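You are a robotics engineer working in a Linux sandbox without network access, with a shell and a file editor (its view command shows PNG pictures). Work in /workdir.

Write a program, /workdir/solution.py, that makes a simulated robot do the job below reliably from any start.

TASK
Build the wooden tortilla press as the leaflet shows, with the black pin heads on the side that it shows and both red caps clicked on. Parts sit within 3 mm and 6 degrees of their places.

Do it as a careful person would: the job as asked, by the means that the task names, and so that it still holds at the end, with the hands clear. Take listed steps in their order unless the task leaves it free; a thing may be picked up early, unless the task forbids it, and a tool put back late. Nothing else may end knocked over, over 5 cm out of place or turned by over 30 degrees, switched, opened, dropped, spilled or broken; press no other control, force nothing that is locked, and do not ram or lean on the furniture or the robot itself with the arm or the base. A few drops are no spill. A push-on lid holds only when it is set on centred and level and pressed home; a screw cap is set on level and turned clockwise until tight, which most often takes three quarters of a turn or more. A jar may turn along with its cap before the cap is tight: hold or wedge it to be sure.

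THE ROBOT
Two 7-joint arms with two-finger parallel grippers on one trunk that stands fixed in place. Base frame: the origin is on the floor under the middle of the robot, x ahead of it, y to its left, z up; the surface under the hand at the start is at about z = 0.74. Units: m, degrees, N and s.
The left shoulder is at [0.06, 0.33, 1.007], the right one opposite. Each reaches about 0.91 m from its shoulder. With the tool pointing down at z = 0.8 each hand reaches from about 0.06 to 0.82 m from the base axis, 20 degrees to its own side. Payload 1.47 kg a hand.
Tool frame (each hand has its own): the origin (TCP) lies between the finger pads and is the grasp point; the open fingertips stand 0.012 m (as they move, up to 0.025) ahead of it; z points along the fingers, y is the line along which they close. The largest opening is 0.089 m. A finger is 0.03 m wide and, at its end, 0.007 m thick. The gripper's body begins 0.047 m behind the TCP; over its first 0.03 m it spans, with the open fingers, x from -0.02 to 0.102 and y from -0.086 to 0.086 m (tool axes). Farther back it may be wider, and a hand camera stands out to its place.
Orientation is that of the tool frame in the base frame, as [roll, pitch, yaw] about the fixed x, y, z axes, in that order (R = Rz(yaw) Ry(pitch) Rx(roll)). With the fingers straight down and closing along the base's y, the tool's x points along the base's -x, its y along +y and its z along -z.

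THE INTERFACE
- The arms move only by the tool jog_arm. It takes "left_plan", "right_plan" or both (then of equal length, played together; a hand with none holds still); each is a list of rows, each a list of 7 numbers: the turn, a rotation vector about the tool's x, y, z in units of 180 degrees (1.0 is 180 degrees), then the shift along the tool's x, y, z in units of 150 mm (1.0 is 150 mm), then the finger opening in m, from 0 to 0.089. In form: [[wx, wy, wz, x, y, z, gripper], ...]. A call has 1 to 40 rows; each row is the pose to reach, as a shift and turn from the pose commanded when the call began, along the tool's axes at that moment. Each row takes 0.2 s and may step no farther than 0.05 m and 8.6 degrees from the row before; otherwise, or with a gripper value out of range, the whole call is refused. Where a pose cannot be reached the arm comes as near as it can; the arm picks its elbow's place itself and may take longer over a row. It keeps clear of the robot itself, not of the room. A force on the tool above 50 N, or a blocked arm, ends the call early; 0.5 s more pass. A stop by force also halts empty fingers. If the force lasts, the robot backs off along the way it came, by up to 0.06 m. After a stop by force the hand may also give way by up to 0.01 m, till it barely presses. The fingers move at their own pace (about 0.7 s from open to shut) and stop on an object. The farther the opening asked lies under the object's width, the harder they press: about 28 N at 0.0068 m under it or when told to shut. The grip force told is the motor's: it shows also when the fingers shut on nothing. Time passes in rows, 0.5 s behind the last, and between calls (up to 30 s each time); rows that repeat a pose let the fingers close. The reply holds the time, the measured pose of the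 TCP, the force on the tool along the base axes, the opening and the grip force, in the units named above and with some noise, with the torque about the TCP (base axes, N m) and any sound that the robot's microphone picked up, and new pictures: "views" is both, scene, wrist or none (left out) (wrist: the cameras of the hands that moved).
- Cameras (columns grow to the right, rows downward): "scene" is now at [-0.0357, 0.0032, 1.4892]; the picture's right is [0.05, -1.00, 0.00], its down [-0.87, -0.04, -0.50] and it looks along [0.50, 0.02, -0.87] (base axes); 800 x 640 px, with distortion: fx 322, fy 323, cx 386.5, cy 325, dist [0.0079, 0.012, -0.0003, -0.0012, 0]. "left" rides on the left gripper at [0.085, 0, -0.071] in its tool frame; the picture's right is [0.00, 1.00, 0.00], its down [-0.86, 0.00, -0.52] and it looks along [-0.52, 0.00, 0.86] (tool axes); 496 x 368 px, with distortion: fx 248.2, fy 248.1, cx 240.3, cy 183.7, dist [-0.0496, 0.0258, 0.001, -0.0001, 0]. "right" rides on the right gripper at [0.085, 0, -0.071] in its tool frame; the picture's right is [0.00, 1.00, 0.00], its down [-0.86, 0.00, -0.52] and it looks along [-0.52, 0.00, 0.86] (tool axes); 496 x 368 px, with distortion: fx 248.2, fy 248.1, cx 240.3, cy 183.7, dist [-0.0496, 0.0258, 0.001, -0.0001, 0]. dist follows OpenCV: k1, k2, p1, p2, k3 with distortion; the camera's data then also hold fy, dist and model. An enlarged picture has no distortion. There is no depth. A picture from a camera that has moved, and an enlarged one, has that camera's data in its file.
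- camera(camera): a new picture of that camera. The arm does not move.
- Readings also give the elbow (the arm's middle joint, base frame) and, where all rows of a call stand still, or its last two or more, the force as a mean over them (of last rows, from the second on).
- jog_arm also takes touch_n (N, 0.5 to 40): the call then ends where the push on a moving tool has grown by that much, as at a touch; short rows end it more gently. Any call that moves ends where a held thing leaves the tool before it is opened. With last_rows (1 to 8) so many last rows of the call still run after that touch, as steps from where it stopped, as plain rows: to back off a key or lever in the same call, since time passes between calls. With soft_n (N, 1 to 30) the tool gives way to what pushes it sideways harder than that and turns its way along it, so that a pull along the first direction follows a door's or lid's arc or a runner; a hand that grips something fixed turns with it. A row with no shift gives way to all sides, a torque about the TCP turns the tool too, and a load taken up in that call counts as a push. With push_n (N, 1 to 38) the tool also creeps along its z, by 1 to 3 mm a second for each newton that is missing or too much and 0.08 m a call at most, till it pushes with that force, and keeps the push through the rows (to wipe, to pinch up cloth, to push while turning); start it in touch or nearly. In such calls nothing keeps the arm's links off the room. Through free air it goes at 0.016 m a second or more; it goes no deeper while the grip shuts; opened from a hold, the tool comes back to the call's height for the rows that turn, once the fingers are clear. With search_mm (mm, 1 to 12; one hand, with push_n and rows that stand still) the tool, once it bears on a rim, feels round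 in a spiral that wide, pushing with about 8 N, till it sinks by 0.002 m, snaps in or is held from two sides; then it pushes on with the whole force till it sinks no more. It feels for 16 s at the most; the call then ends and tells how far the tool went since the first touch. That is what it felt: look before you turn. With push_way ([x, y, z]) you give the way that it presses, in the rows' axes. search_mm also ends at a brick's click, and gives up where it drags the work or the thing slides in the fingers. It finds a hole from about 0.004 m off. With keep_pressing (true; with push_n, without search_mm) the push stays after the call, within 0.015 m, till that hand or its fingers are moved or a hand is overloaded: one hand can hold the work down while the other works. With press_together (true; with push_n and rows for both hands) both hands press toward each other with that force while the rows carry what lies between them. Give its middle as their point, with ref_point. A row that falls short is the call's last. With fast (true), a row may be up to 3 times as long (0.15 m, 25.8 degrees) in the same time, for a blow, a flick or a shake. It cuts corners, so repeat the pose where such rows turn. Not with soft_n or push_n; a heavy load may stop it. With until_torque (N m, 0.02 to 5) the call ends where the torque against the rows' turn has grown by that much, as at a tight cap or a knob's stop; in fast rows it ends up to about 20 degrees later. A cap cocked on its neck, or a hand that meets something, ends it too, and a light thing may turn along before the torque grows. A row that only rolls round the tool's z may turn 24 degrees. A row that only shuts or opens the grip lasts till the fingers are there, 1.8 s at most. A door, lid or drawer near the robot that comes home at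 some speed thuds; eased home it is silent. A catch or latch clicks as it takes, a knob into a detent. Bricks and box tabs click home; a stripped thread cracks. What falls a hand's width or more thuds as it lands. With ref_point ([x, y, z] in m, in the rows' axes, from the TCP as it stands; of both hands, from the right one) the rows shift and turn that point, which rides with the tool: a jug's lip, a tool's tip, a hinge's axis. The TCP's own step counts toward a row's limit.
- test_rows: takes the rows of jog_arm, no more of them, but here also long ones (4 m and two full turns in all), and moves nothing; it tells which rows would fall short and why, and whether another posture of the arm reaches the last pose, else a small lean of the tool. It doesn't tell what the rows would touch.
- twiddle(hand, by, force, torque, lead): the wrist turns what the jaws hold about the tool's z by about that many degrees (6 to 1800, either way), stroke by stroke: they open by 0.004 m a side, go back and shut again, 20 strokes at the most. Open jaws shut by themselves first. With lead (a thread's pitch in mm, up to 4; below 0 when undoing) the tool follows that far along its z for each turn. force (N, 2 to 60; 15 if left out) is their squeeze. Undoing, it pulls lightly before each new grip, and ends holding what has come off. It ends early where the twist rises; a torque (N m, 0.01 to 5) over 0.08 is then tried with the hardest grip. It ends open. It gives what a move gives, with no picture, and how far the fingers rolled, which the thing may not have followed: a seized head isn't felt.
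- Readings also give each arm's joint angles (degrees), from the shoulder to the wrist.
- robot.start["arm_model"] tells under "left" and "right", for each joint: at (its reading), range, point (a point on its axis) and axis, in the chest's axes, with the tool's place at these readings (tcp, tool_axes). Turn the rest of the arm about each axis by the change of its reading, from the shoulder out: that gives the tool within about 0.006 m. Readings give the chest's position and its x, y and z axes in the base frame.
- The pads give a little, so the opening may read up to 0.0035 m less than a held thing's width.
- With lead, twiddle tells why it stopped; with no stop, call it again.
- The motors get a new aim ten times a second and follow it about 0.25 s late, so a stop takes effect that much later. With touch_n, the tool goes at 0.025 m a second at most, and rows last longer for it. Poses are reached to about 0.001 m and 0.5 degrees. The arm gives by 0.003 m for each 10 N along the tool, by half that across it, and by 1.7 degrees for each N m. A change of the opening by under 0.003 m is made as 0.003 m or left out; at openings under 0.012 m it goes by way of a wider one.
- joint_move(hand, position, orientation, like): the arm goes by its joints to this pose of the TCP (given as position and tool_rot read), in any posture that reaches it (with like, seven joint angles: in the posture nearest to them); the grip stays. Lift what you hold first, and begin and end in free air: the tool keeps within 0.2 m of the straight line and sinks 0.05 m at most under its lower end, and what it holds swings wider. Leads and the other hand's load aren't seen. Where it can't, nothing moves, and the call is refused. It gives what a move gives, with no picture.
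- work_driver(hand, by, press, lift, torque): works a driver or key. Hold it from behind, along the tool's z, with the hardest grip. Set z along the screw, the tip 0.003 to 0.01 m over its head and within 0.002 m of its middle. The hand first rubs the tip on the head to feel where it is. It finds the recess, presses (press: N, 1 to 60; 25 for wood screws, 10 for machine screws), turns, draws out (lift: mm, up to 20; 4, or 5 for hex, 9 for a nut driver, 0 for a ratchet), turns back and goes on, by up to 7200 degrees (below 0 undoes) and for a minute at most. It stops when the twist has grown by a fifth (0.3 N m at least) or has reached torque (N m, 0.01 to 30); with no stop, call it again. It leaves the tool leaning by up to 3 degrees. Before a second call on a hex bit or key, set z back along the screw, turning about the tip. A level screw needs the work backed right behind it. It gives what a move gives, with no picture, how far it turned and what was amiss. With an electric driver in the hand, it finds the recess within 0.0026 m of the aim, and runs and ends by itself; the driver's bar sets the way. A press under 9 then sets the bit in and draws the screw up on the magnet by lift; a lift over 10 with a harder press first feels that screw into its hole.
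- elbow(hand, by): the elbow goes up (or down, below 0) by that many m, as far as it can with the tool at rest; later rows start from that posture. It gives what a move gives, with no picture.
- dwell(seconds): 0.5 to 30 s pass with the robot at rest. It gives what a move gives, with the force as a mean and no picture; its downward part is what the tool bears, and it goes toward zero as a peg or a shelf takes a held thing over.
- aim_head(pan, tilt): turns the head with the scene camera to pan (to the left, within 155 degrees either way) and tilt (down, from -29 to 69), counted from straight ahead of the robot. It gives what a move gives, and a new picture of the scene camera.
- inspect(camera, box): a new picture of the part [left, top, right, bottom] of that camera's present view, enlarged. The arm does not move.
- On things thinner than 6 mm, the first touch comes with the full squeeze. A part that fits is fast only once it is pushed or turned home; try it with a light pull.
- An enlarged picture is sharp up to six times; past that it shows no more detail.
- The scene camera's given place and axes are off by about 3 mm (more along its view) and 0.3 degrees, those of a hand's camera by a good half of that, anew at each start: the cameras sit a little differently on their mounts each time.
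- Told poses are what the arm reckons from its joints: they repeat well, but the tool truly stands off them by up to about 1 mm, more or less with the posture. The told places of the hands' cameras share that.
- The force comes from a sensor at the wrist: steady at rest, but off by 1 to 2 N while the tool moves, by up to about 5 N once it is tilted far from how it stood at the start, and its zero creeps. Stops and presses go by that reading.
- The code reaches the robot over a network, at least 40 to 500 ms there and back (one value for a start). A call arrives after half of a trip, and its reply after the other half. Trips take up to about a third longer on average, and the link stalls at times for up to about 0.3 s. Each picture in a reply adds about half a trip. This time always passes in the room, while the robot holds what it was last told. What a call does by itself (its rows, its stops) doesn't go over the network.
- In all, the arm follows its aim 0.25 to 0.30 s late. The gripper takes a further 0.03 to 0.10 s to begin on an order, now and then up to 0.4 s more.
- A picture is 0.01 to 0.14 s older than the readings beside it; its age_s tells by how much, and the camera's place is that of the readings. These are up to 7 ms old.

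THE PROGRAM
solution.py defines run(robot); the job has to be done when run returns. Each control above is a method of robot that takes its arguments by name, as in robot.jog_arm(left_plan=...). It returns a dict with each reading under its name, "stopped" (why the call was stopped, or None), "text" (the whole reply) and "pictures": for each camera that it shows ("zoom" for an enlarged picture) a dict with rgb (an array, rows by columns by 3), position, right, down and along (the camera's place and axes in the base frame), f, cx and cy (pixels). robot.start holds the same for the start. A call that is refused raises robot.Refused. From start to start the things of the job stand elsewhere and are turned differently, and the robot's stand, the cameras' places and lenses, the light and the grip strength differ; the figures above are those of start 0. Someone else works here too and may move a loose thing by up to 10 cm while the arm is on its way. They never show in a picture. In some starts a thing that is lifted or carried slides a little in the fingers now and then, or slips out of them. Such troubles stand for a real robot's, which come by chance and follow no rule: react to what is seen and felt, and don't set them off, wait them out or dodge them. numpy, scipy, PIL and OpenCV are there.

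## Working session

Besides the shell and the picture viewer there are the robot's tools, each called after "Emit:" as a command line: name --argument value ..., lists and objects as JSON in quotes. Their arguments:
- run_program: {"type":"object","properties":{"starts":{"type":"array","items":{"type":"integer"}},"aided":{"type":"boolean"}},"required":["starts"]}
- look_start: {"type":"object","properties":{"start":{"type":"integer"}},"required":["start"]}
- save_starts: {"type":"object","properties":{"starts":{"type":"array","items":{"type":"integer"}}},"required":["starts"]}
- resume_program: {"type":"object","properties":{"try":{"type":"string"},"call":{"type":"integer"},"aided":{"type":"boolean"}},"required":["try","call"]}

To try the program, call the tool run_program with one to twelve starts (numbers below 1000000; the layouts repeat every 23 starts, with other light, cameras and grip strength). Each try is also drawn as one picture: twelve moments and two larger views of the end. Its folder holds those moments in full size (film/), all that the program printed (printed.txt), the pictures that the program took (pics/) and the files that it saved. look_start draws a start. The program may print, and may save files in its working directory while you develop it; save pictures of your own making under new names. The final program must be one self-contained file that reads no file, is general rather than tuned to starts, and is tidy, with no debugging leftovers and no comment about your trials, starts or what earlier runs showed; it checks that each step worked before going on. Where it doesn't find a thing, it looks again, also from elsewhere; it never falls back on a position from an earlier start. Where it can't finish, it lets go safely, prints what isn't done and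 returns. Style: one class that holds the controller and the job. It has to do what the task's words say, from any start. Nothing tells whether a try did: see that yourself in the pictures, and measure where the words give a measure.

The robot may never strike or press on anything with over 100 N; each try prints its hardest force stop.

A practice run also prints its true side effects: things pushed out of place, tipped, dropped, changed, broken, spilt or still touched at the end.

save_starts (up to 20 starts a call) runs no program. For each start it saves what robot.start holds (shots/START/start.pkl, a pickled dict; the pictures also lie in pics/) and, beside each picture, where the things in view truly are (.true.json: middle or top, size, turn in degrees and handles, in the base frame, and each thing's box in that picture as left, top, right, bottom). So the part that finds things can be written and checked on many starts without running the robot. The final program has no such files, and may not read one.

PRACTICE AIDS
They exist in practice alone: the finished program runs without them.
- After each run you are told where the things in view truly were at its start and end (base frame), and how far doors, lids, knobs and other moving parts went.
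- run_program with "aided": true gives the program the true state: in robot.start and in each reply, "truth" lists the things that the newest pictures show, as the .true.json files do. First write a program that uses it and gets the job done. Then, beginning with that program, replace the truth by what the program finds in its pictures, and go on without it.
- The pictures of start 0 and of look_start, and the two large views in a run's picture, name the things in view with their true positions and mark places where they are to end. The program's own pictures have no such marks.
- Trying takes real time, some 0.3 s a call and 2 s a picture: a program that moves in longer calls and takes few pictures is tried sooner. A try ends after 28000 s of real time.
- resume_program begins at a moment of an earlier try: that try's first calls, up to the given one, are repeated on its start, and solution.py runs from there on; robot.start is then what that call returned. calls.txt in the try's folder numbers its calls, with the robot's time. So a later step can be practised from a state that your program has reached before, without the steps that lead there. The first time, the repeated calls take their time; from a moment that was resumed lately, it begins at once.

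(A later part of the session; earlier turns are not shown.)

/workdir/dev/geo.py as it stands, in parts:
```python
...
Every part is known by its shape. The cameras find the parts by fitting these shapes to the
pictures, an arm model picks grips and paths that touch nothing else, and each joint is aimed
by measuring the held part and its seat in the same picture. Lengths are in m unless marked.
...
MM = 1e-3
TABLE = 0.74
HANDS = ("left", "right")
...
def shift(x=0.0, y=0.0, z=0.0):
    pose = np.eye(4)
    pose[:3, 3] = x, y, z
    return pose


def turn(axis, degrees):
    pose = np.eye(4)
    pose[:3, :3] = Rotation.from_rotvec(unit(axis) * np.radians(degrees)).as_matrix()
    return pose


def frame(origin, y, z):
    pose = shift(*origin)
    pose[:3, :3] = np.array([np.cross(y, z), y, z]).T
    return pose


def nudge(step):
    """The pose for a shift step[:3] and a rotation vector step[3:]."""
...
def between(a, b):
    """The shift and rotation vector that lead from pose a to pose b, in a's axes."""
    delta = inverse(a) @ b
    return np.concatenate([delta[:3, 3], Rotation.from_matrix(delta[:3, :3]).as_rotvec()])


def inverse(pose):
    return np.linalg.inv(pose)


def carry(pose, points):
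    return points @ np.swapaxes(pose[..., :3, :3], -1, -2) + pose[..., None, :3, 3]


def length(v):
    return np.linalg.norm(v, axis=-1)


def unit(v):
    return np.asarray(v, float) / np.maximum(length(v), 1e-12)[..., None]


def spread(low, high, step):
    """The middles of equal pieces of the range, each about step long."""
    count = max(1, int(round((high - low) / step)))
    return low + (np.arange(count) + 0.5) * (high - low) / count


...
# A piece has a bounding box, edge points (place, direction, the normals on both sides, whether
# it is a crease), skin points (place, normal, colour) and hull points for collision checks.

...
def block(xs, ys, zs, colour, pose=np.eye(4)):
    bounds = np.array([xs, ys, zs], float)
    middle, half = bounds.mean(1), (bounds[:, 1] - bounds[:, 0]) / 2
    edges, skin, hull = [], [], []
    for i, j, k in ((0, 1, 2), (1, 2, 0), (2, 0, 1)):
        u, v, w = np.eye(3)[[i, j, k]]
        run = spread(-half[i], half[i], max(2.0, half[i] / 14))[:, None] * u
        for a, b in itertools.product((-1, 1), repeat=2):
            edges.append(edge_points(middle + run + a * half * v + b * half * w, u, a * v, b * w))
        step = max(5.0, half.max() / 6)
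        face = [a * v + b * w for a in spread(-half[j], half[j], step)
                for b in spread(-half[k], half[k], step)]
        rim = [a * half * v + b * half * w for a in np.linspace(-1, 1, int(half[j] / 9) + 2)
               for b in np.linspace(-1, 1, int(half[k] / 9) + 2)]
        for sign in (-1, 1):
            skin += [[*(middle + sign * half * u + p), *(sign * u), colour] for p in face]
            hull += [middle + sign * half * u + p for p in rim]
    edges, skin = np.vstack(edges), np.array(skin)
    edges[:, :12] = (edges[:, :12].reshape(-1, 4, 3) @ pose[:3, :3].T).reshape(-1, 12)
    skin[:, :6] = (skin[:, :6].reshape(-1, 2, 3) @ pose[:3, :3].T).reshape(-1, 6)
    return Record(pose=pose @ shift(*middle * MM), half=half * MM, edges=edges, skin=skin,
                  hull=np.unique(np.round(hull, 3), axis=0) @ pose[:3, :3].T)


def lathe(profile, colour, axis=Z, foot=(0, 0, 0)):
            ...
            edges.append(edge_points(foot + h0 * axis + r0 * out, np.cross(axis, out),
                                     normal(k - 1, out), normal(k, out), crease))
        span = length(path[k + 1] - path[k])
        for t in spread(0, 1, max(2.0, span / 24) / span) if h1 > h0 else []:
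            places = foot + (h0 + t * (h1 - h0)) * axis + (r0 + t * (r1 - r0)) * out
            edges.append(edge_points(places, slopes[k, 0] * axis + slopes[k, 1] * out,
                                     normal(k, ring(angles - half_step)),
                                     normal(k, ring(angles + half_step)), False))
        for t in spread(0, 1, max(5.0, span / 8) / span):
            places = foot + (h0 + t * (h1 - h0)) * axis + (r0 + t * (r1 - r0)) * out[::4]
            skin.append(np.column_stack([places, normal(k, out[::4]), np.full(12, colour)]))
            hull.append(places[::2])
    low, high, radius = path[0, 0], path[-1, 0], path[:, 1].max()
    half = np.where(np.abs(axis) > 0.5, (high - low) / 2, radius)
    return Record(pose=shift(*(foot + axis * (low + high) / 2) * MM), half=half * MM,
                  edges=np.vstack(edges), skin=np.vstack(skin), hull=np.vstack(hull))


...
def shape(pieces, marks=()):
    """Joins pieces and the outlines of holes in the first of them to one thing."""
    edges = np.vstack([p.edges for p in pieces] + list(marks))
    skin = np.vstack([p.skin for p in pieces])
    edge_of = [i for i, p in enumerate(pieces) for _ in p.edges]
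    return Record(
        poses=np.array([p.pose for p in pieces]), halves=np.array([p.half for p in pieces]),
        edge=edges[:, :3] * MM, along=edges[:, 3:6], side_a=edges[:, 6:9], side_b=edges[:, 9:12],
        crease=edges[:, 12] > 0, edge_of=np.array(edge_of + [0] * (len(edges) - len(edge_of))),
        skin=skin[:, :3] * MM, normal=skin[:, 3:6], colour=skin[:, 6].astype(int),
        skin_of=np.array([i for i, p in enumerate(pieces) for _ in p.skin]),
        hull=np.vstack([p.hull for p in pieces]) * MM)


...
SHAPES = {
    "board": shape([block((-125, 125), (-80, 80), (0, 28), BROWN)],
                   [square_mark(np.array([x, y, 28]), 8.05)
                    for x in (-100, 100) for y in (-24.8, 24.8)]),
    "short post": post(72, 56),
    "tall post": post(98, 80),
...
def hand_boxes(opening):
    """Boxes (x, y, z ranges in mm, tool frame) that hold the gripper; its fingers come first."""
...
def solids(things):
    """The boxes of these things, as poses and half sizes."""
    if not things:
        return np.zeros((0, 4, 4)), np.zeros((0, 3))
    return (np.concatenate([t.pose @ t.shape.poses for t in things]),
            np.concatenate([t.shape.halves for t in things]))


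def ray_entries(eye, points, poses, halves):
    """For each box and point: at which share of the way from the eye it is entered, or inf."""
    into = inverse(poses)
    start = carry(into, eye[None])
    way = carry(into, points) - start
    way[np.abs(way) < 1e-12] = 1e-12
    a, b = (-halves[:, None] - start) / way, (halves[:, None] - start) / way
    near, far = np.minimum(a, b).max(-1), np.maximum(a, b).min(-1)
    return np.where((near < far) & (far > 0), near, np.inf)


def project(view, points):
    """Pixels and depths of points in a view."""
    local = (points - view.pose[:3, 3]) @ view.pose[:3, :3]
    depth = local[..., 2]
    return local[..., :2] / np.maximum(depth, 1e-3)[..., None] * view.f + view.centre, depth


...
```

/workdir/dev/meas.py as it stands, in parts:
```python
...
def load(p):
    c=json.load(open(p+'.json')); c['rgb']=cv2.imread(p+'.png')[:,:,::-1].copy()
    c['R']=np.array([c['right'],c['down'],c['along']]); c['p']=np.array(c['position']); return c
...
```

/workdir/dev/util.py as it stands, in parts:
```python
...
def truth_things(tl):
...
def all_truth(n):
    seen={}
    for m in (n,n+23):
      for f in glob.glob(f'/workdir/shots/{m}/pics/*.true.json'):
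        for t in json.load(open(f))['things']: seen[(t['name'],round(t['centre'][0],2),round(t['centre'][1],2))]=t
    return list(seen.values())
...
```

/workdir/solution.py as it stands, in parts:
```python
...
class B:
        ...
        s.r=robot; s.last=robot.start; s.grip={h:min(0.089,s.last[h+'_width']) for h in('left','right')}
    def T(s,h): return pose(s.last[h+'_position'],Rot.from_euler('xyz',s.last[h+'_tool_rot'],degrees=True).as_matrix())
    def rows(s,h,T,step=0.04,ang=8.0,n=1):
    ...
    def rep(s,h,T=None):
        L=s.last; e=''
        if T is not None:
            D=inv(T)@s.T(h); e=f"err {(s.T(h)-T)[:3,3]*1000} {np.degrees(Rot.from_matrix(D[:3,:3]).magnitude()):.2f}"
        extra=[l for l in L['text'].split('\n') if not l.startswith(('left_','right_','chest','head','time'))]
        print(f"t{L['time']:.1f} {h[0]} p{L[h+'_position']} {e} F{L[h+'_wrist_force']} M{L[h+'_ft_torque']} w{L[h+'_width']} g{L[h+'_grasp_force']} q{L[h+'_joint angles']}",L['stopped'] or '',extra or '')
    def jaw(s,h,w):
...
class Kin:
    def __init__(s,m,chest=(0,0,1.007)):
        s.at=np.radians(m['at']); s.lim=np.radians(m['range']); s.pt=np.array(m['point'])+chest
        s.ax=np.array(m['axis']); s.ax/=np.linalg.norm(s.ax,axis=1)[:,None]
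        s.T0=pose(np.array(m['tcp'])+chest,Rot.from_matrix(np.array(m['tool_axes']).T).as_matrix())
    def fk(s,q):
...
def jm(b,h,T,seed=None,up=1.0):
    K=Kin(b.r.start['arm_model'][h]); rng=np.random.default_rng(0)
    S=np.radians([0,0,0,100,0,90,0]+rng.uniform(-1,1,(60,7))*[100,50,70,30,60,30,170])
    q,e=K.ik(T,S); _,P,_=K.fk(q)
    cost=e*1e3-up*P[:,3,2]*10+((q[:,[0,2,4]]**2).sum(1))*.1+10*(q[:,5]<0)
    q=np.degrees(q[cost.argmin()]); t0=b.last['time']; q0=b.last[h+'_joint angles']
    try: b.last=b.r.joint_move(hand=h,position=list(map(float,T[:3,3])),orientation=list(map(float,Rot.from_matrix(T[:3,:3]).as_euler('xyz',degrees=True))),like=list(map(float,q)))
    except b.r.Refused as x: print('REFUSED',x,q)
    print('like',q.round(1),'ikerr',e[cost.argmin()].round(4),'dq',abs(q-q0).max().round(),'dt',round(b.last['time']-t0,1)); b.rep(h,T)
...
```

View /workdir/pics/m.png

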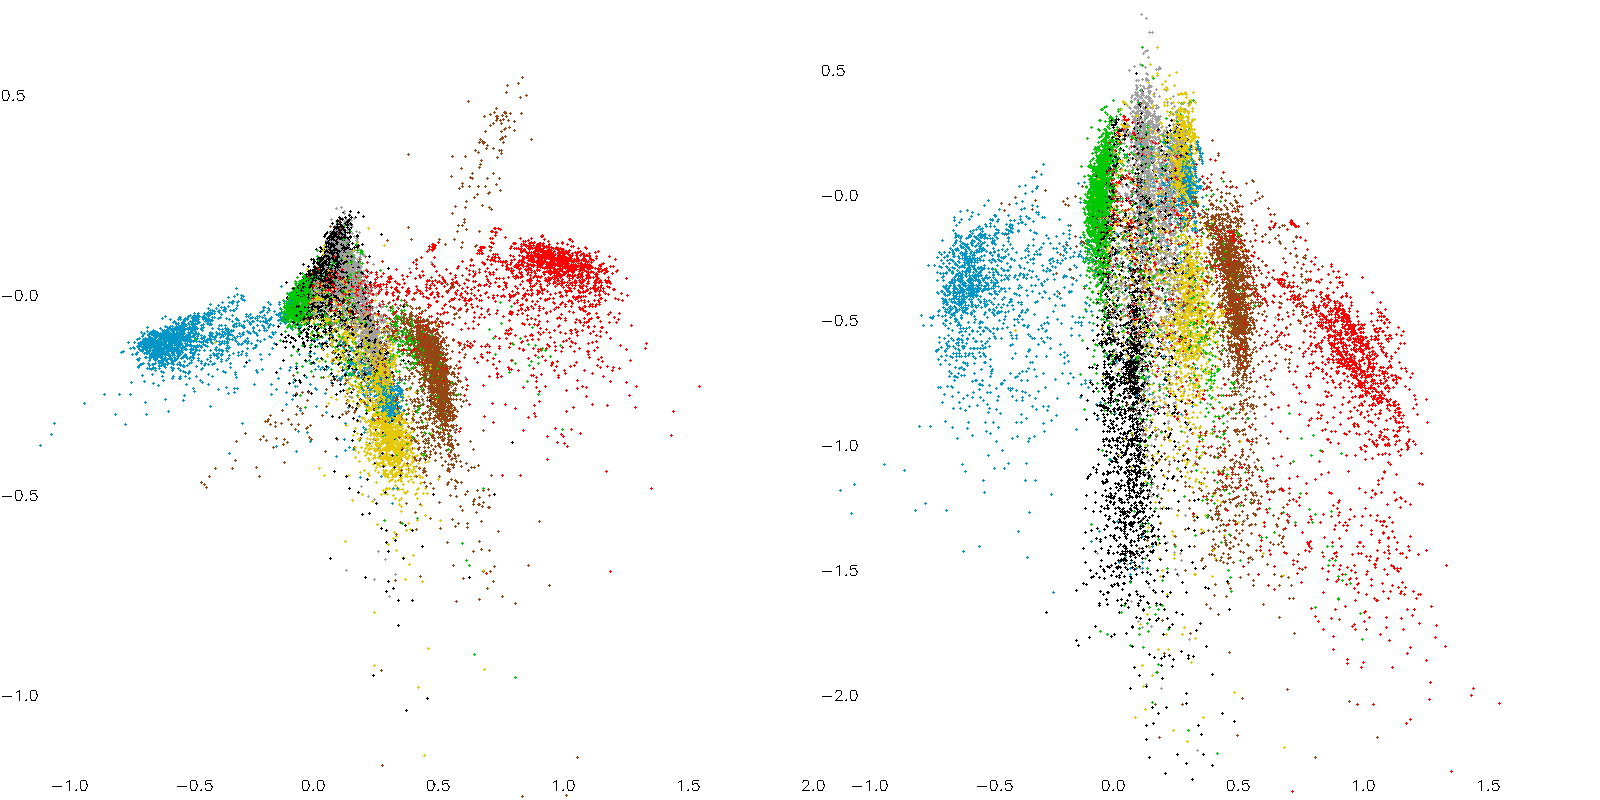

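```bash
cd /workdir/dev; python - <<'E'
s=open('geo.py').read()
# collision checks use boxes only
s=s.replace("""# it is a crease), skin points (place, normal, colour) and hull points for collision checks.""","""# it is a crease) and skin points (place, normal, colour, area).""")
s=s.replace("edges, skin, hull = [], [], []","edges, skin = [], []")
s=s.replace("""        rim = [a * half * v + b * half * w for a in np.linspace(-1, 1, int(half[j] / 9) + 2)
               for b in np.linspace(-1, 1, int(half[k] / 9) + 2)]
        for sign in (-1, 1):
            skin += [[*(middle + sign * half * u + p), *(sign * u), colour] for p in face]
            hull += [middle + sign * half * u + p for p in rim]
""","""        area = 4 * half[j] * half[k] / len(face)
        skin += [[*(middle + s * half * u + p), *(s * u), colour, area]
                 for p in face for s in (-1, 1)]
""")
s=s.replace("""edges=edges, skin=skin,
                  hull=np.unique(np.round(hull, 3), axis=0) @ pose[:3, :3].T)""","edges=edges, skin=skin)")
s=s.replace("""        for t in spread(0, 1, max(5.0, span / 8) / span):
            places = foot + (h0 + t * (h1 - h0)) * axis + (r0 + t * (r1 - r0)) * out[::4]
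            skin.append(np.column_stack([places, normal(k, out[::4]), np.full(12, colour)]))
            hull.append(places[::2])
""","""        bands = spread(0, 1, max(5.0, span / 8) / span)
        for t in bands:
            radius = r0 + t * (r1 - r0)
            places = foot + (h0 + t * (h1 - h0)) * axis + radius * out[::4]
            area = np.pi * radius * span / len(bands) / 6
            skin.append(np.column_stack([places, normal(k, out[::4]), [[colour, area]] * 12]))
""")
s=s.replace("skin=np.vstack(skin), hull=np.vstack(hull))","skin=np.vstack(skin))")
s=s.replace("""        skin_of=np.array([i for i, p in enumerate(pieces) for _ in p.skin]),
        hull=np.vstack([p.hull for p in pieces]) * MM)""","""        area=skin[:, 7], skin_of=np.array([i for i, p in enumerate(pieces) for _ in p.skin]),
        colours=np.array([int(p.skin[0, 6]) for p in pieces]))""")
s=s.replace("""def frame(origin, y, z):
    pose = shift(*origin)
    pose[:3, :3] = np.array([np.cross(y, z), y, z]).T
    return pose
""","""def frame(origin, y, z):
    \"\"\"The pose (or poses) with this origin and these y and z axes.\"\"\"
    columns = np.stack(np.broadcast_arrays(np.cross(y, z), y, z, origin), -1)
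    pose = np.tile(np.eye(4), columns.shape[:-2] + (1, 1))
    pose[..., :3, :] = columns
    return pose
""")
s=s.replace("""def ray_entries(""",'''def box_set(ranges):
    """Poses and half sizes of boxes that are given by their x, y and z ranges."""
    return frame(ranges.mean(-1), Y, Z), (ranges[..., 1] - ranges[..., 0]) / 2


def box_gaps(poses_a, halves_a, poses_b, halves_b):
    """How far paired boxes are apart at least, by their separating axes; below 0 they overlap."""
    a, b = np.swapaxes(poses_a[:, :3, :3], 1, 2), np.swapaxes(poses_b[:, :3, :3], 1, 2)
    axes = np.concatenate([a, b, np.cross(a[:, :, None], b[:, None]).reshape(-1, 9, 3)], 1)
    apart = np.abs(axes @ (poses_b - poses_a)[:, :3, 3:])
    for poses, halves in ((poses_a, halves_a), (poses_b, halves_b)):
        apart -= np.abs(axes @ poses[:, :3, :3]) @ halves[..., None]
    size = length(axes)
    return np.where(size > 1e-3, apart[..., 0] / np.maximum(size, 1e-3), -np.inf).max(1)


def clearance(poses, halves, fixed_poses, fixed_halves, cap=0.03):
    """The least gap, up to cap, between each row of moving boxes and a set of fixed boxes."""
    least = np.full(len(poses), cap)
    local = carry(inverse(fixed_poses), poses[..., :3, 3].reshape(-1, 3))
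    rough = length(np.maximum(np.abs(local) - fixed_halves[:, None], 0))
    near = rough.reshape(len(fixed_poses), *poses.shape[:2]) < length(halves) + cap
    fixed, row, box = np.nonzero(near)
    np.minimum.at(least, row, box_gaps(poses[row, box], halves[box],
                                       fixed_poses[fixed], fixed_halves[fixed]))
    return least


def ray_entries(''')
open('geo.py','w').write(s)
E
cat > motion.py <<'E'


# Boxes round the arm's links (x, y, z ranges) in the frames that PressBuilder.link_boxes sets up.
LINKS = np.array([((-60, 105), (-85, 85), (60, 350)), ((-55, 130), (-85, 85), (-55, 170)),
                  ((-55, 55), (-75, 75), (-190, 50)), ((-50, 125), (-55, 55), (-55, 50)),
                  ((31, 121), (-45, 45), (50, 97))]) * MM
DOWN = turn(Y, 180)


class PressBuilder:
    """The controller and the job."""

    def __init__(self, robot):
        self.robot = robot
        self.state = robot.start
        self.random = np.random.default_rng(0)
        self.things = []
        self.table = None
        self.opening = {h: min(0.089, self.state[h + "_width"]) for h in HANDS}
        self.load = dict.fromkeys(HANDS)
        self.arms = {h: self.read_arm(robot.start["arm_model"][h]) for h in HANDS}
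        self.lenses = {name: dict(p) for name, p in robot.start["pictures"].items()}
        self.mounts = {h: inverse(self.tool(h)) @ self.camera_pose(self.lenses[h]) for h in HANDS}
        self.mount_errors = {h: np.zeros(3) for h in HANDS}
        self.table_tints = {}

    # ------------------------------------------------------------ readings

    def tool(self, hand):
        pose = shift(*self.state[hand + "_position"])
        pose[:3, :3] = Rotation.from_euler("xyz", self.state[hand + "_tool_rot"], True).as_matrix()
        return pose

    def joints(self, hand):
        return np.radians(self.state[hand + "_joint angles"])

    def force(self, hand):
        return np.array(self.state[hand + "_wrist_force"])

    def width(self, hand):
        return self.state[hand + "_width"]

    def take_in(self, reply):
        self.state = reply
        for hand in HANDS:
            if self.load[hand]:
                self.load[hand].pose = self.tool(hand) @ self.load[hand].in_hand
        return reply["stopped"]

    # ------------------------------------------------------------ arm model

    def read_arm(self, model):
        chest = frame(self.state["chest position"], *np.array(self.state["chest axes"])[1:])
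        axes = unit(np.array(model["axis"]) @ chest[:3, :3].T)
        tool = shift(*model["tcp"])
        tool[:3, :3] = Rotation.from_matrix(np.array(model["tool_axes"]).T).as_matrix()
        return Record(at=np.radians(model["at"]), limits=np.radians(model["range"]), axes=axes,
                      points=carry(chest, np.array(model["point"])), tool=chest @ tool,
                      spins=np.cross(np.eye(3), axes[:, None]))

    def chain(self, hand, joints):
        """For rows of joint angles: the tool's pose and each joint's point and axis."""
        arm = self.arms[hand]
        change = (joints - arm.at)[..., None, None]
        turns = np.eye(3) + np.sin(change) * arm.spins + (1 - np.cos(change)) * arm.spins @ arm.spins
        link = np.tile(np.eye(4), (len(joints), 1, 1))
        points, axes = np.empty((2, len(joints), 7, 3))
        for j in range(7):
            points[:, j] = link[:, :3, :3] @ arm.points[j] + link[:, :3, 3]
            axes[:, j] = link[:, :3, :3] @ arm.axes[j]
            link[:, :3, :3] = link[:, :3, :3] @ turns[:, j]
            link[:, :3, 3] = points[:, j] - link[:, :3, :3] @ arm.points[j]
        return link @ arm.tool, points, axes

    def solve(self, hand, poses, swivel=0.0, seeds=None):
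        """Joint angles for tool poses with the third joint fixed, and the strain of each posture
        (inf where the pose is out of reach)."""
        arm = self.arms[hand]
        if seeds is None:
            way = poses[:, :3, 3] - 0.25 * poses[:, :3, 2] - arm.points[0]
            joints = np.tile([0, 0.2, swivel, 1.7, 0, 1.6, 0], (len(poses), 1))
            joints[:, 0] = np.arctan2(way[:, 1], way[:, 0]) * arm.axes[0, 2] - swivel
        else:
            joints = seeds.copy()
        low, high = arm.limits.T + [[0.1], [-0.1]]
        low[[3, 5]], high[3] = np.radians([36, 25]), np.radians(168)
        miss, busy = np.ones(len(poses)), np.arange(len(poses))
        for count in range(40):
            tools, points, axes = self.chain(hand, joints[busy])
            twist = poses[busy, :3, :3] @ np.swapaxes(tools[:, :3, :3], 1, 2)
            if count == 0:
                local = np.swapaxes(tools[:, :3, :3], 1, 2) @ poses[:, :3, :3]
                roll = np.arctan2(local[:, 1, 0] - local[:, 0, 1], local[:, 0, 0] + local[:, 1, 1])
                joints[:, 6] += roll * (axes[:, 6] * tools[:, :3, 2]).sum(1)
                continue
            error = np.hstack([(poses[busy] - tools)[:, :3, 3],
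                               0.3 * Rotation.from_matrix(twist).as_rotvec()])
            rates = np.concatenate([np.cross(axes, tools[:, None, :3, 3] - points), 0.3 * axes], 2)
            rates[:, 2] = 0
            gram = np.swapaxes(rates, 1, 2) @ rates + 1e-4 * np.eye(6)
            step = (rates @ np.linalg.solve(gram, error[..., None]))[..., 0]
            joints[busy] += step / np.maximum(1, np.abs(step).max(1, keepdims=True) / 0.4)
            joints[:, :6] = np.clip(joints[:, :6], low[:6], high[:6])
            miss[busy] = length(error)
            busy = busy[miss[busy] > 2e-4]
            if not len(busy):
                break
        if seeds is None:
            joints[:, 6] = (joints[:, 6] + np.pi) % (2 * np.pi) - np.pi
        degrees = np.degrees(joints)
        near_end = [(65 - degrees[:, 3]) / 15, (degrees[:, 3] - 150) / 12, (45 - degrees[:, 5]) / 15,
                    (degrees[:, 5] - 155) / 15, (np.abs(degrees[:, 6]) - 160) / 8,
                    (np.abs(degrees[:, 4]) - 60) / 45]
        strain = (np.maximum(near_end, 0) ** 2).sum(0) + np.abs(joints[:, 2])
        return joints, np.where((miss < 1e-3) & (np.abs(joints[:, 6]) < high[6]), strain, np.inf)

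    def link_boxes(self, hand, joints):
        tools, points, axes = self.chain(hand, joints)

        def link(origin, z, toward):
            return frame(origin, unit(np.cross(z, toward - origin)), z)

        along = axes[:, 4] * np.sign((axes[:, 4] * (points[:, 4] - points[:, 3])).sum(1))[:, None]
        wrist = link(points[:, 5], tools[:, :3, 2], points[:, 6])
        links = np.stack([link(points[:, 1], unit(points[:, 2] - points[:, 1]), points[:, 3]),
                          link(points[:, 3], along, points[:, 4]),
                          frame(points[:, 5], axes[:, 5], along), wrist, wrist], 1)
        poses, halves = box_set(LINKS)
        return links @ poses, halves

    def body(self, hand):
        """The arm with its gripper as it stands, as a thing."""
        links, link_halves = self.link_boxes(hand, self.joints(hand)[None])
        poses, halves = box_set(hand_boxes(self.width(hand)))
        return Record(kind="arm", pose=np.eye(4), hand=hand, shape=Record(
            poses=np.concatenate([self.tool(hand) @ poses, links[0]]),
            halves=np.concatenate([halves, link_halves])))

    # ------------------------------------------------------------ room to move

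    def obstacles(self, hand, without=()):
        """The boxes that a hand has to keep off, grown by a margin that suits each."""
        other = HANDS[hand == "left"]
        margins = {"leaflet": 12 * MM, "arm": 6 * MM}
        things = [t for t in self.things if t is not self.load[hand]
                  and not any(t is w for w in without)] + [self.body(other)]
        poses, halves = solids(things)
        halves = halves + np.concatenate(
            [np.full(len(t.shape.halves), margins.get(t.kind, 1.5 * MM)) for t in things])[:, None]
        right, left = (-0.65, 0.65) if self.table is None else self.table.sides + [-0.1, 0.1]
        x, y = self.arms[other].points[0, :2]
        room = [((-1, 2), (-2, 2), (0, TABLE)), ((-1, 2), (left, 2), (0, 3)),
                ((-1, 2), (-2, right), (0, 3)), ((-0.2, 0.07), (-0.07, 0.07), (0, 1.6)),
                ((x - 0.08, x + 0.08), (y - 0.1, y + 0.1), (0, 1.09))]
        if not self.things:
            room.append(((0.2, 1), (-1, 1), (0, 1.015)))
        room_poses, room_halves = box_set(np.array(room))
        return np.concatenate([poses, room_poses]), np.concatenate([halves, room_halves])

    def hand_room(self, hand, tools, opening, obstacles):
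        """The gap round the gripper at these tool poses, less a margin behind the fingertips."""
        poses, halves = box_set(hand_boxes(opening))
        halves[4:] += 3 * MM
        x, y = self.arms[hand].points[0, :2]
        column = box_set(np.array([((x - 0.08, x + 0.08), (y - 0.09, y + 0.09), (0, 1.09))]))
        return clearance(tools[:, None] @ poses, halves,
                         *[np.concatenate(pair) for pair in zip(obstacles, column)])

    def arm_room(self, hand, joints, obstacles):
        return clearance(*self.link_boxes(hand, joints), *obstacles) - 5 * MM

    def path_room(self, hand, joints, obstacles):
        tools = self.chain(hand, joints)[0]
        room = np.minimum(self.hand_room(hand, tools, self.opening[hand], obstacles),
                          self.arm_room(hand, joints, obstacles))
        part = self.load[hand]
        if part:
            poses = tools[:, None] @ part.in_hand @ part.shape.poses
            room = np.minimum(room, clearance(poses, part.shape.halves, *obstacles))
        return room

    def route(self, hand, goal):
        """Postures that lead to the goal in straight joint moves through free air, or None."""
        start, obstacles = self.joints(hand), self.obstacles(hand)
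        ends = self.path_room(hand, np.array([start, goal]), obstacles)
        wanted = min(0.02, ends.min() - 2 * MM)

        def lifted(joints):
            lifts = [joints + np.radians([0, -up, 0, fold, 0, up - fold, 0]) for up, fold in
                     ((8, 0), (16, 0), (26, 0), (38, 0), (30, 25), (50, 0), (50, 35), (70, 50))]
            limits = self.arms[hand].limits
            return [np.clip(q, limits[:, 0] + 0.1, np.minimum(limits[:, 1] - 0.1, 3)) for q in lifts]

        verdicts = {}

        def free(a, b):
            key = a.tobytes() + b.tobytes()
            if key not in verdicts:
                count = int(np.abs((b - a) * [1, 1, 1, 1, 0.6, 0.6, 0.3]).max() / 0.03) + 2
                verdicts[key] = self.path_room(hand, np.linspace(a, b, count), obstacles).min()
            return verdicts[key] >= wanted

        firsts, lasts = lifted(start), lifted(goal)
        ways = [[]] + [[v] for v in firsts + lasts + lifted((start + goal) / 2)]
        ways += [[v, w] for v in firsts for w in lasts]
        ways = [[start] + way + [goal] for way in ways]
        ways.sort(key=lambda way: length(np.diff(way, axis=0)[:, :6]).sum() + 0.1 * len(way))
        for way in ways:
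            legs = list(zip(way, way[1:]))
            if all(free(*leg) for leg in [legs[0]] + legs[:0:-1]):
                return way[1:]
        return None

    # ------------------------------------------------------------ moves

    def swing(self, hand, goal):
        """One straight move of the joints, cut in two where the tool would swing wide."""
        start = self.joints(hand)
        tools = self.chain(hand, np.linspace(start, goal, 11))[0]
        path = tools[:, :3, 3]
        if (length(path - np.linspace(path[0], path[-1], 11)).max() > 0.12
                or path[:, 2].min() < path[[0, -1], 2].min() - 0.03):
            return self.swing(hand, (start + goal) / 2) and self.swing(hand, goal)
        angles = Rotation.from_matrix(tools[-1, :3, :3]).as_euler("xyz", True)
        try:
            return not self.take_in(self.robot.joint_move(
                hand=hand, position=path[-1].tolist(), orientation=angles.tolist(),
                like=np.degrees(goal).tolist()))
        except self.robot.Refused:
            return False

    def travel(self, hand, goal):
        """Takes the arm to a posture through free air."""
        if np.abs(goal - self.joints(hand)).max() < 0.06:
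            return not self.jog(hand, self.chain(hand, goal[None])[0][0])
        way = self.route(hand, goal)
        return way is not None and all(self.swing(hand, joints) for joints in way)

    def jog(self, hand, goal, step=0.02, rest=0, **options):
        """A straight move of the tool in rows of this length; returns why it stopped, or None."""
        while True:
            way = between(self.tool(hand), goal)
            count = int(np.ceil(max(length(way[:3]) / step, length(way[3:]) / 0.1, 1)))
            shares = (list(range(1, count + 1)) + [count] * rest)[:40]
            row = np.concatenate([way[3:] / np.pi, way[:3] / 0.15]) / count
            plan = [(row * k).tolist() + [self.opening[hand]] for k in shares]
            stopped = self.take_in(self.robot.jog_arm(**{hand + "_plan": plan}, **options))
            if stopped or count <= 40 or "out of reach" in self.state["text"]:
                return stopped

    def set_fingers(self, hand, opening):
        self.opening[hand] = float(np.clip(opening, 0, 0.089))
        plan = [[0.0] * 6 + [self.opening[hand]]] * 2
        self.take_in(self.robot.jog_arm(**{hand + "_plan": plan}))

    def park(self, hand):
        side = np.sign(self.arms[hand].points[0, 1])
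        pose = shift(0.29, 0.45 * side, 1.15) @ turn(Z, 90 * side) @ DOWN
        goal = self.solve(hand, pose[None])[0][0]
        return length((pose - self.tool(hand))[:3, 3]) < 0.01 or self.travel(hand, goal)

    def postures(self, hand, tools, opening, obstacles, offsets=()):
        """Joint angles and costs (inf where it can't be done) for working at these tool poses.
        The hand must also have room and reach at the offsets from them; the angles are those at
        the last offset."""
        stations = [np.zeros(3), *offsets]
        wrists = tools[:, :3, 3] - 0.247 * tools[:, :3, 2] - self.arms[hand].points[0]
        depth = (wrists * tools[:, :3, 2]).sum(1)
        aside = np.sqrt(np.maximum(length(wrists) ** 2 - depth ** 2, 0)) - 0.076
        costs = np.where(np.hypot(depth, aside) < 0.648, 0.0, np.inf)
        for offset in stations:
            live = np.flatnonzero(costs < np.inf)
            room = self.hand_room(hand, shift(*offset) @ tools[live], opening, obstacles)
            tight = np.where(room > 0.8 * MM, np.maximum(1 - room / 0.008, 0) ** 2, np.inf)
            costs[live] = np.maximum(costs[live], tight)
        joints, strains = np.zeros((len(tools), 7)), np.full(len(tools), np.inf)
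        for swivel in (0.0, 0.5, -0.5):
            live = np.flatnonzero((costs < np.inf) & (strains == np.inf))
            found, worst = None, np.zeros(len(live))
            for offset in stations[:1] + stations[1:][-1:]:
                if not len(live):
                    break
                found, strain = self.solve(hand, shift(*offset) @ tools[live], swivel, found)
                good = (strain < np.inf) & (self.arm_room(hand, found, obstacles) > 0)
                live, found, worst = live[good], found[good], np.maximum(worst, strain)[good]
            if len(live):
                joints[live], strains[live] = found, worst
        return joints, costs + strains

    def viewpoint(self, hand, target, sights, distances, targets=None):
        """Brings a hand's camera to look at a point along one of the sights (the first is the
        best), with nothing in between."""
        cameras, ranks = [], []
        for (rank, sight), (far, distance) in itertools.product(enumerate(sights),
                                                                enumerate(distances)):
            sight = unit(sight)
            base = frame(target - distance * sight, unit(np.cross(sight, [0.02, 1, 0.01])), sight)
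            cameras += [base @ turn(Z, roll) for roll in range(0, 360, 30)]
            ranks += [0.2 * rank + 0.3 * far] * 12
        cameras = np.array(cameras)
        tools = cameras @ inverse(self.mounts[hand])
        joints, costs = self.postures(hand, tools, self.opening[hand], self.obstacles(hand))
        costs += ranks + 0.1 * np.abs(joints[:, 6] - self.joints(hand)[6])
        others = [self.body(HANDS[hand == "left"])] + [t for t in self.things if t.kind == "leaflet"]
        tries = 0
        for k in np.argsort(costs):
            if costs[k] == np.inf or tries == 4:
                break
            if ray_entries(cameras[k, :3, 3], target[None], *solids(others)).min() < 1:
                continue
            if self.path_room(hand, joints[k:k + 1], self.obstacles(hand))[0] < 0.015:
                continue
            tries += 1
            if self.travel(hand, joints[k]):
                return True
        return False

    # ------------------------------------------------------------ pictures

    @staticmethod
    def camera_pose(picture):
        along = unit(picture["along"])
        return frame(picture["position"], unit(np.cross(along, picture["right"])), along)
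E
cat > e3.py <<'E'

def run(robot):
    b=PressBuilder(robot)
    np.set_printoptions(precision=4,suppress=True)
    b.things=truth_things(robot.start['truth'])
    if not any(t.kind=='leaflet' for t in b.things):
        bd=[t for t in b.things if t.kind=='block'][0].pose
        b.things.append(Record(kind='leaflet',shape=SHAPES['leaflet'],pose=shift(0.45,bd[1,3]-.2,TABLE)) if bd[1,3]>0 else Record(kind='leaflet',shape=SHAPES['leaflet'],pose=shift(0.8,0,TABLE)@turn(Z,180)))
    keep=b.things; b.things=[]
    log=[]
    def snap(r,name):
        log.append((name,dict(r['pictures'][list(r['pictures'])[0]]),{k:v for k,v in b.state.items() if k not in('pictures','truth','arm_model')}))
    for h in HANDS:
        p=b.tool(h)[:3,3]
        if p[2]<1.07: print(b.jog(h,shift(0,0,1.07-p[2])@b.tool(h)))
    for h in HANDS: print('park',b.park(h),b.tool(h)[:3,3])
    r=robot.aim_head(pan=0,tilt=53); b.take_in(r); snap(r,'scene')
    c=r['pictures']['scene']; v=Record(pose=b.camera_pose(c),f=c['f'],centre=np.array([c['cx'],c['cy']]))
    for y0,y1 in ((-.02,.62),(-.62,.02)):
        u=project(v,np.array([(x,y,z) for x in(.21,.9) for y in(y0,y1) for z in(.74,.8)]))[0]
        snap(robot.inspect(camera='scene',box=[*np.maximum(u.min(0),0).astype(int).tolist(),*np.minimum(u.max(0),[800,640]).astype(int).tolist()]),'scene')
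    b.things=keep
    bx=[t for t in b.things if t.kind=='board'][0].pose[:3,3]
    for h,s in (('left',1),('right',-1)):
        print('view',b.viewpoint(h,np.array([bx[0],bx[1]+.25*s,TABLE]),[(0,0,-1),(.2,0,-1),(.4,0,-1)],[.36,.32]),b.tool(h)[:3,3],np.degrees(b.joints(h)))
        snap(robot.camera(camera=h),h)
        snap(robot.inspect(camera=h,box=[110,170,380,368]),h)
        print(b.park(h))
    pickle.dump((log,{k:v for k,v in robot.start.items()}),open('survey.pkl','wb'))
E
./mk geo.py motion.py util.py e3.py; cd ..; cat > dev/t1.py <<'E'
exec(open('/workdir/solution.py').read())
import time
class R: pass
W=[]
for n in (0,13,5,19):
    r=R(); r.start=pickle.load(open(f'/workdir/shots/{n}/start.pkl','rb')); b=PressBuilder(r)
    c=r.start['pictures']['scene']; v=Record(pose=b.camera_pose(c),f=c['f'],centre=np.array([c['cx'],c['cy']])); im=c['rgb'][:,:,::-1].copy()
    P,H=solids([b.body(h) for h in HANDS]+[t for t in truth_things(all_truth(n)) if t.kind=='leaflet'])
    for p,h in zip(P,H):
        C=np.array(list(itertools.product((-1,1),repeat=3)))*h; u,d=project(v,carry(p,C))
        if d.min()>.02: cv2.polylines(im,[cv2.convexHull(u.astype(np.int32))],True,(255,0,0),1)
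    W.append(im)
    t=time.time(); print(b.solve('left',np.array([shift(.5,y,.9)@DOWN for y in(-.4,-.2,0,.2,.33)]))[1],time.time()-t, b.route('left',b.solve('left',(shift(0.29,0.45,1.15)@turn(Z,90)@DOWN)[None])[0][0]))
cv2.imwrite('/workdir/pics/m.png',np.vstack([np.hstack(W[:2]),np.hstack(W[2:])]))
E
python dev/t1.py
```

```text
[  inf 0.77  0.    0.198   inf] 0.009511709213256836 [array([-0.482, -0.68 ,  0.   ,  2.097,  0.   ,  1.724, -2.052])]
[  inf 0.795 0.    0.194   inf] 0.009512662887573242 [array([-0.481, -0.68 ,  0.   ,  2.097, -0.   ,  1.724, -2.051])]
[  inf 0.785 0.    0.196   inf] 0.008608818054199219 [array([-0.481, -0.679,  0.   ,  2.097,  0.   ,  1.724, -2.051])]
[  inf 0.782 0.    0.196   inf] 0.01015472412109375 [array([-0.481, -0.68 ,  0.   ,  2.097, -0.   ,  1.724, -2.052])]
```

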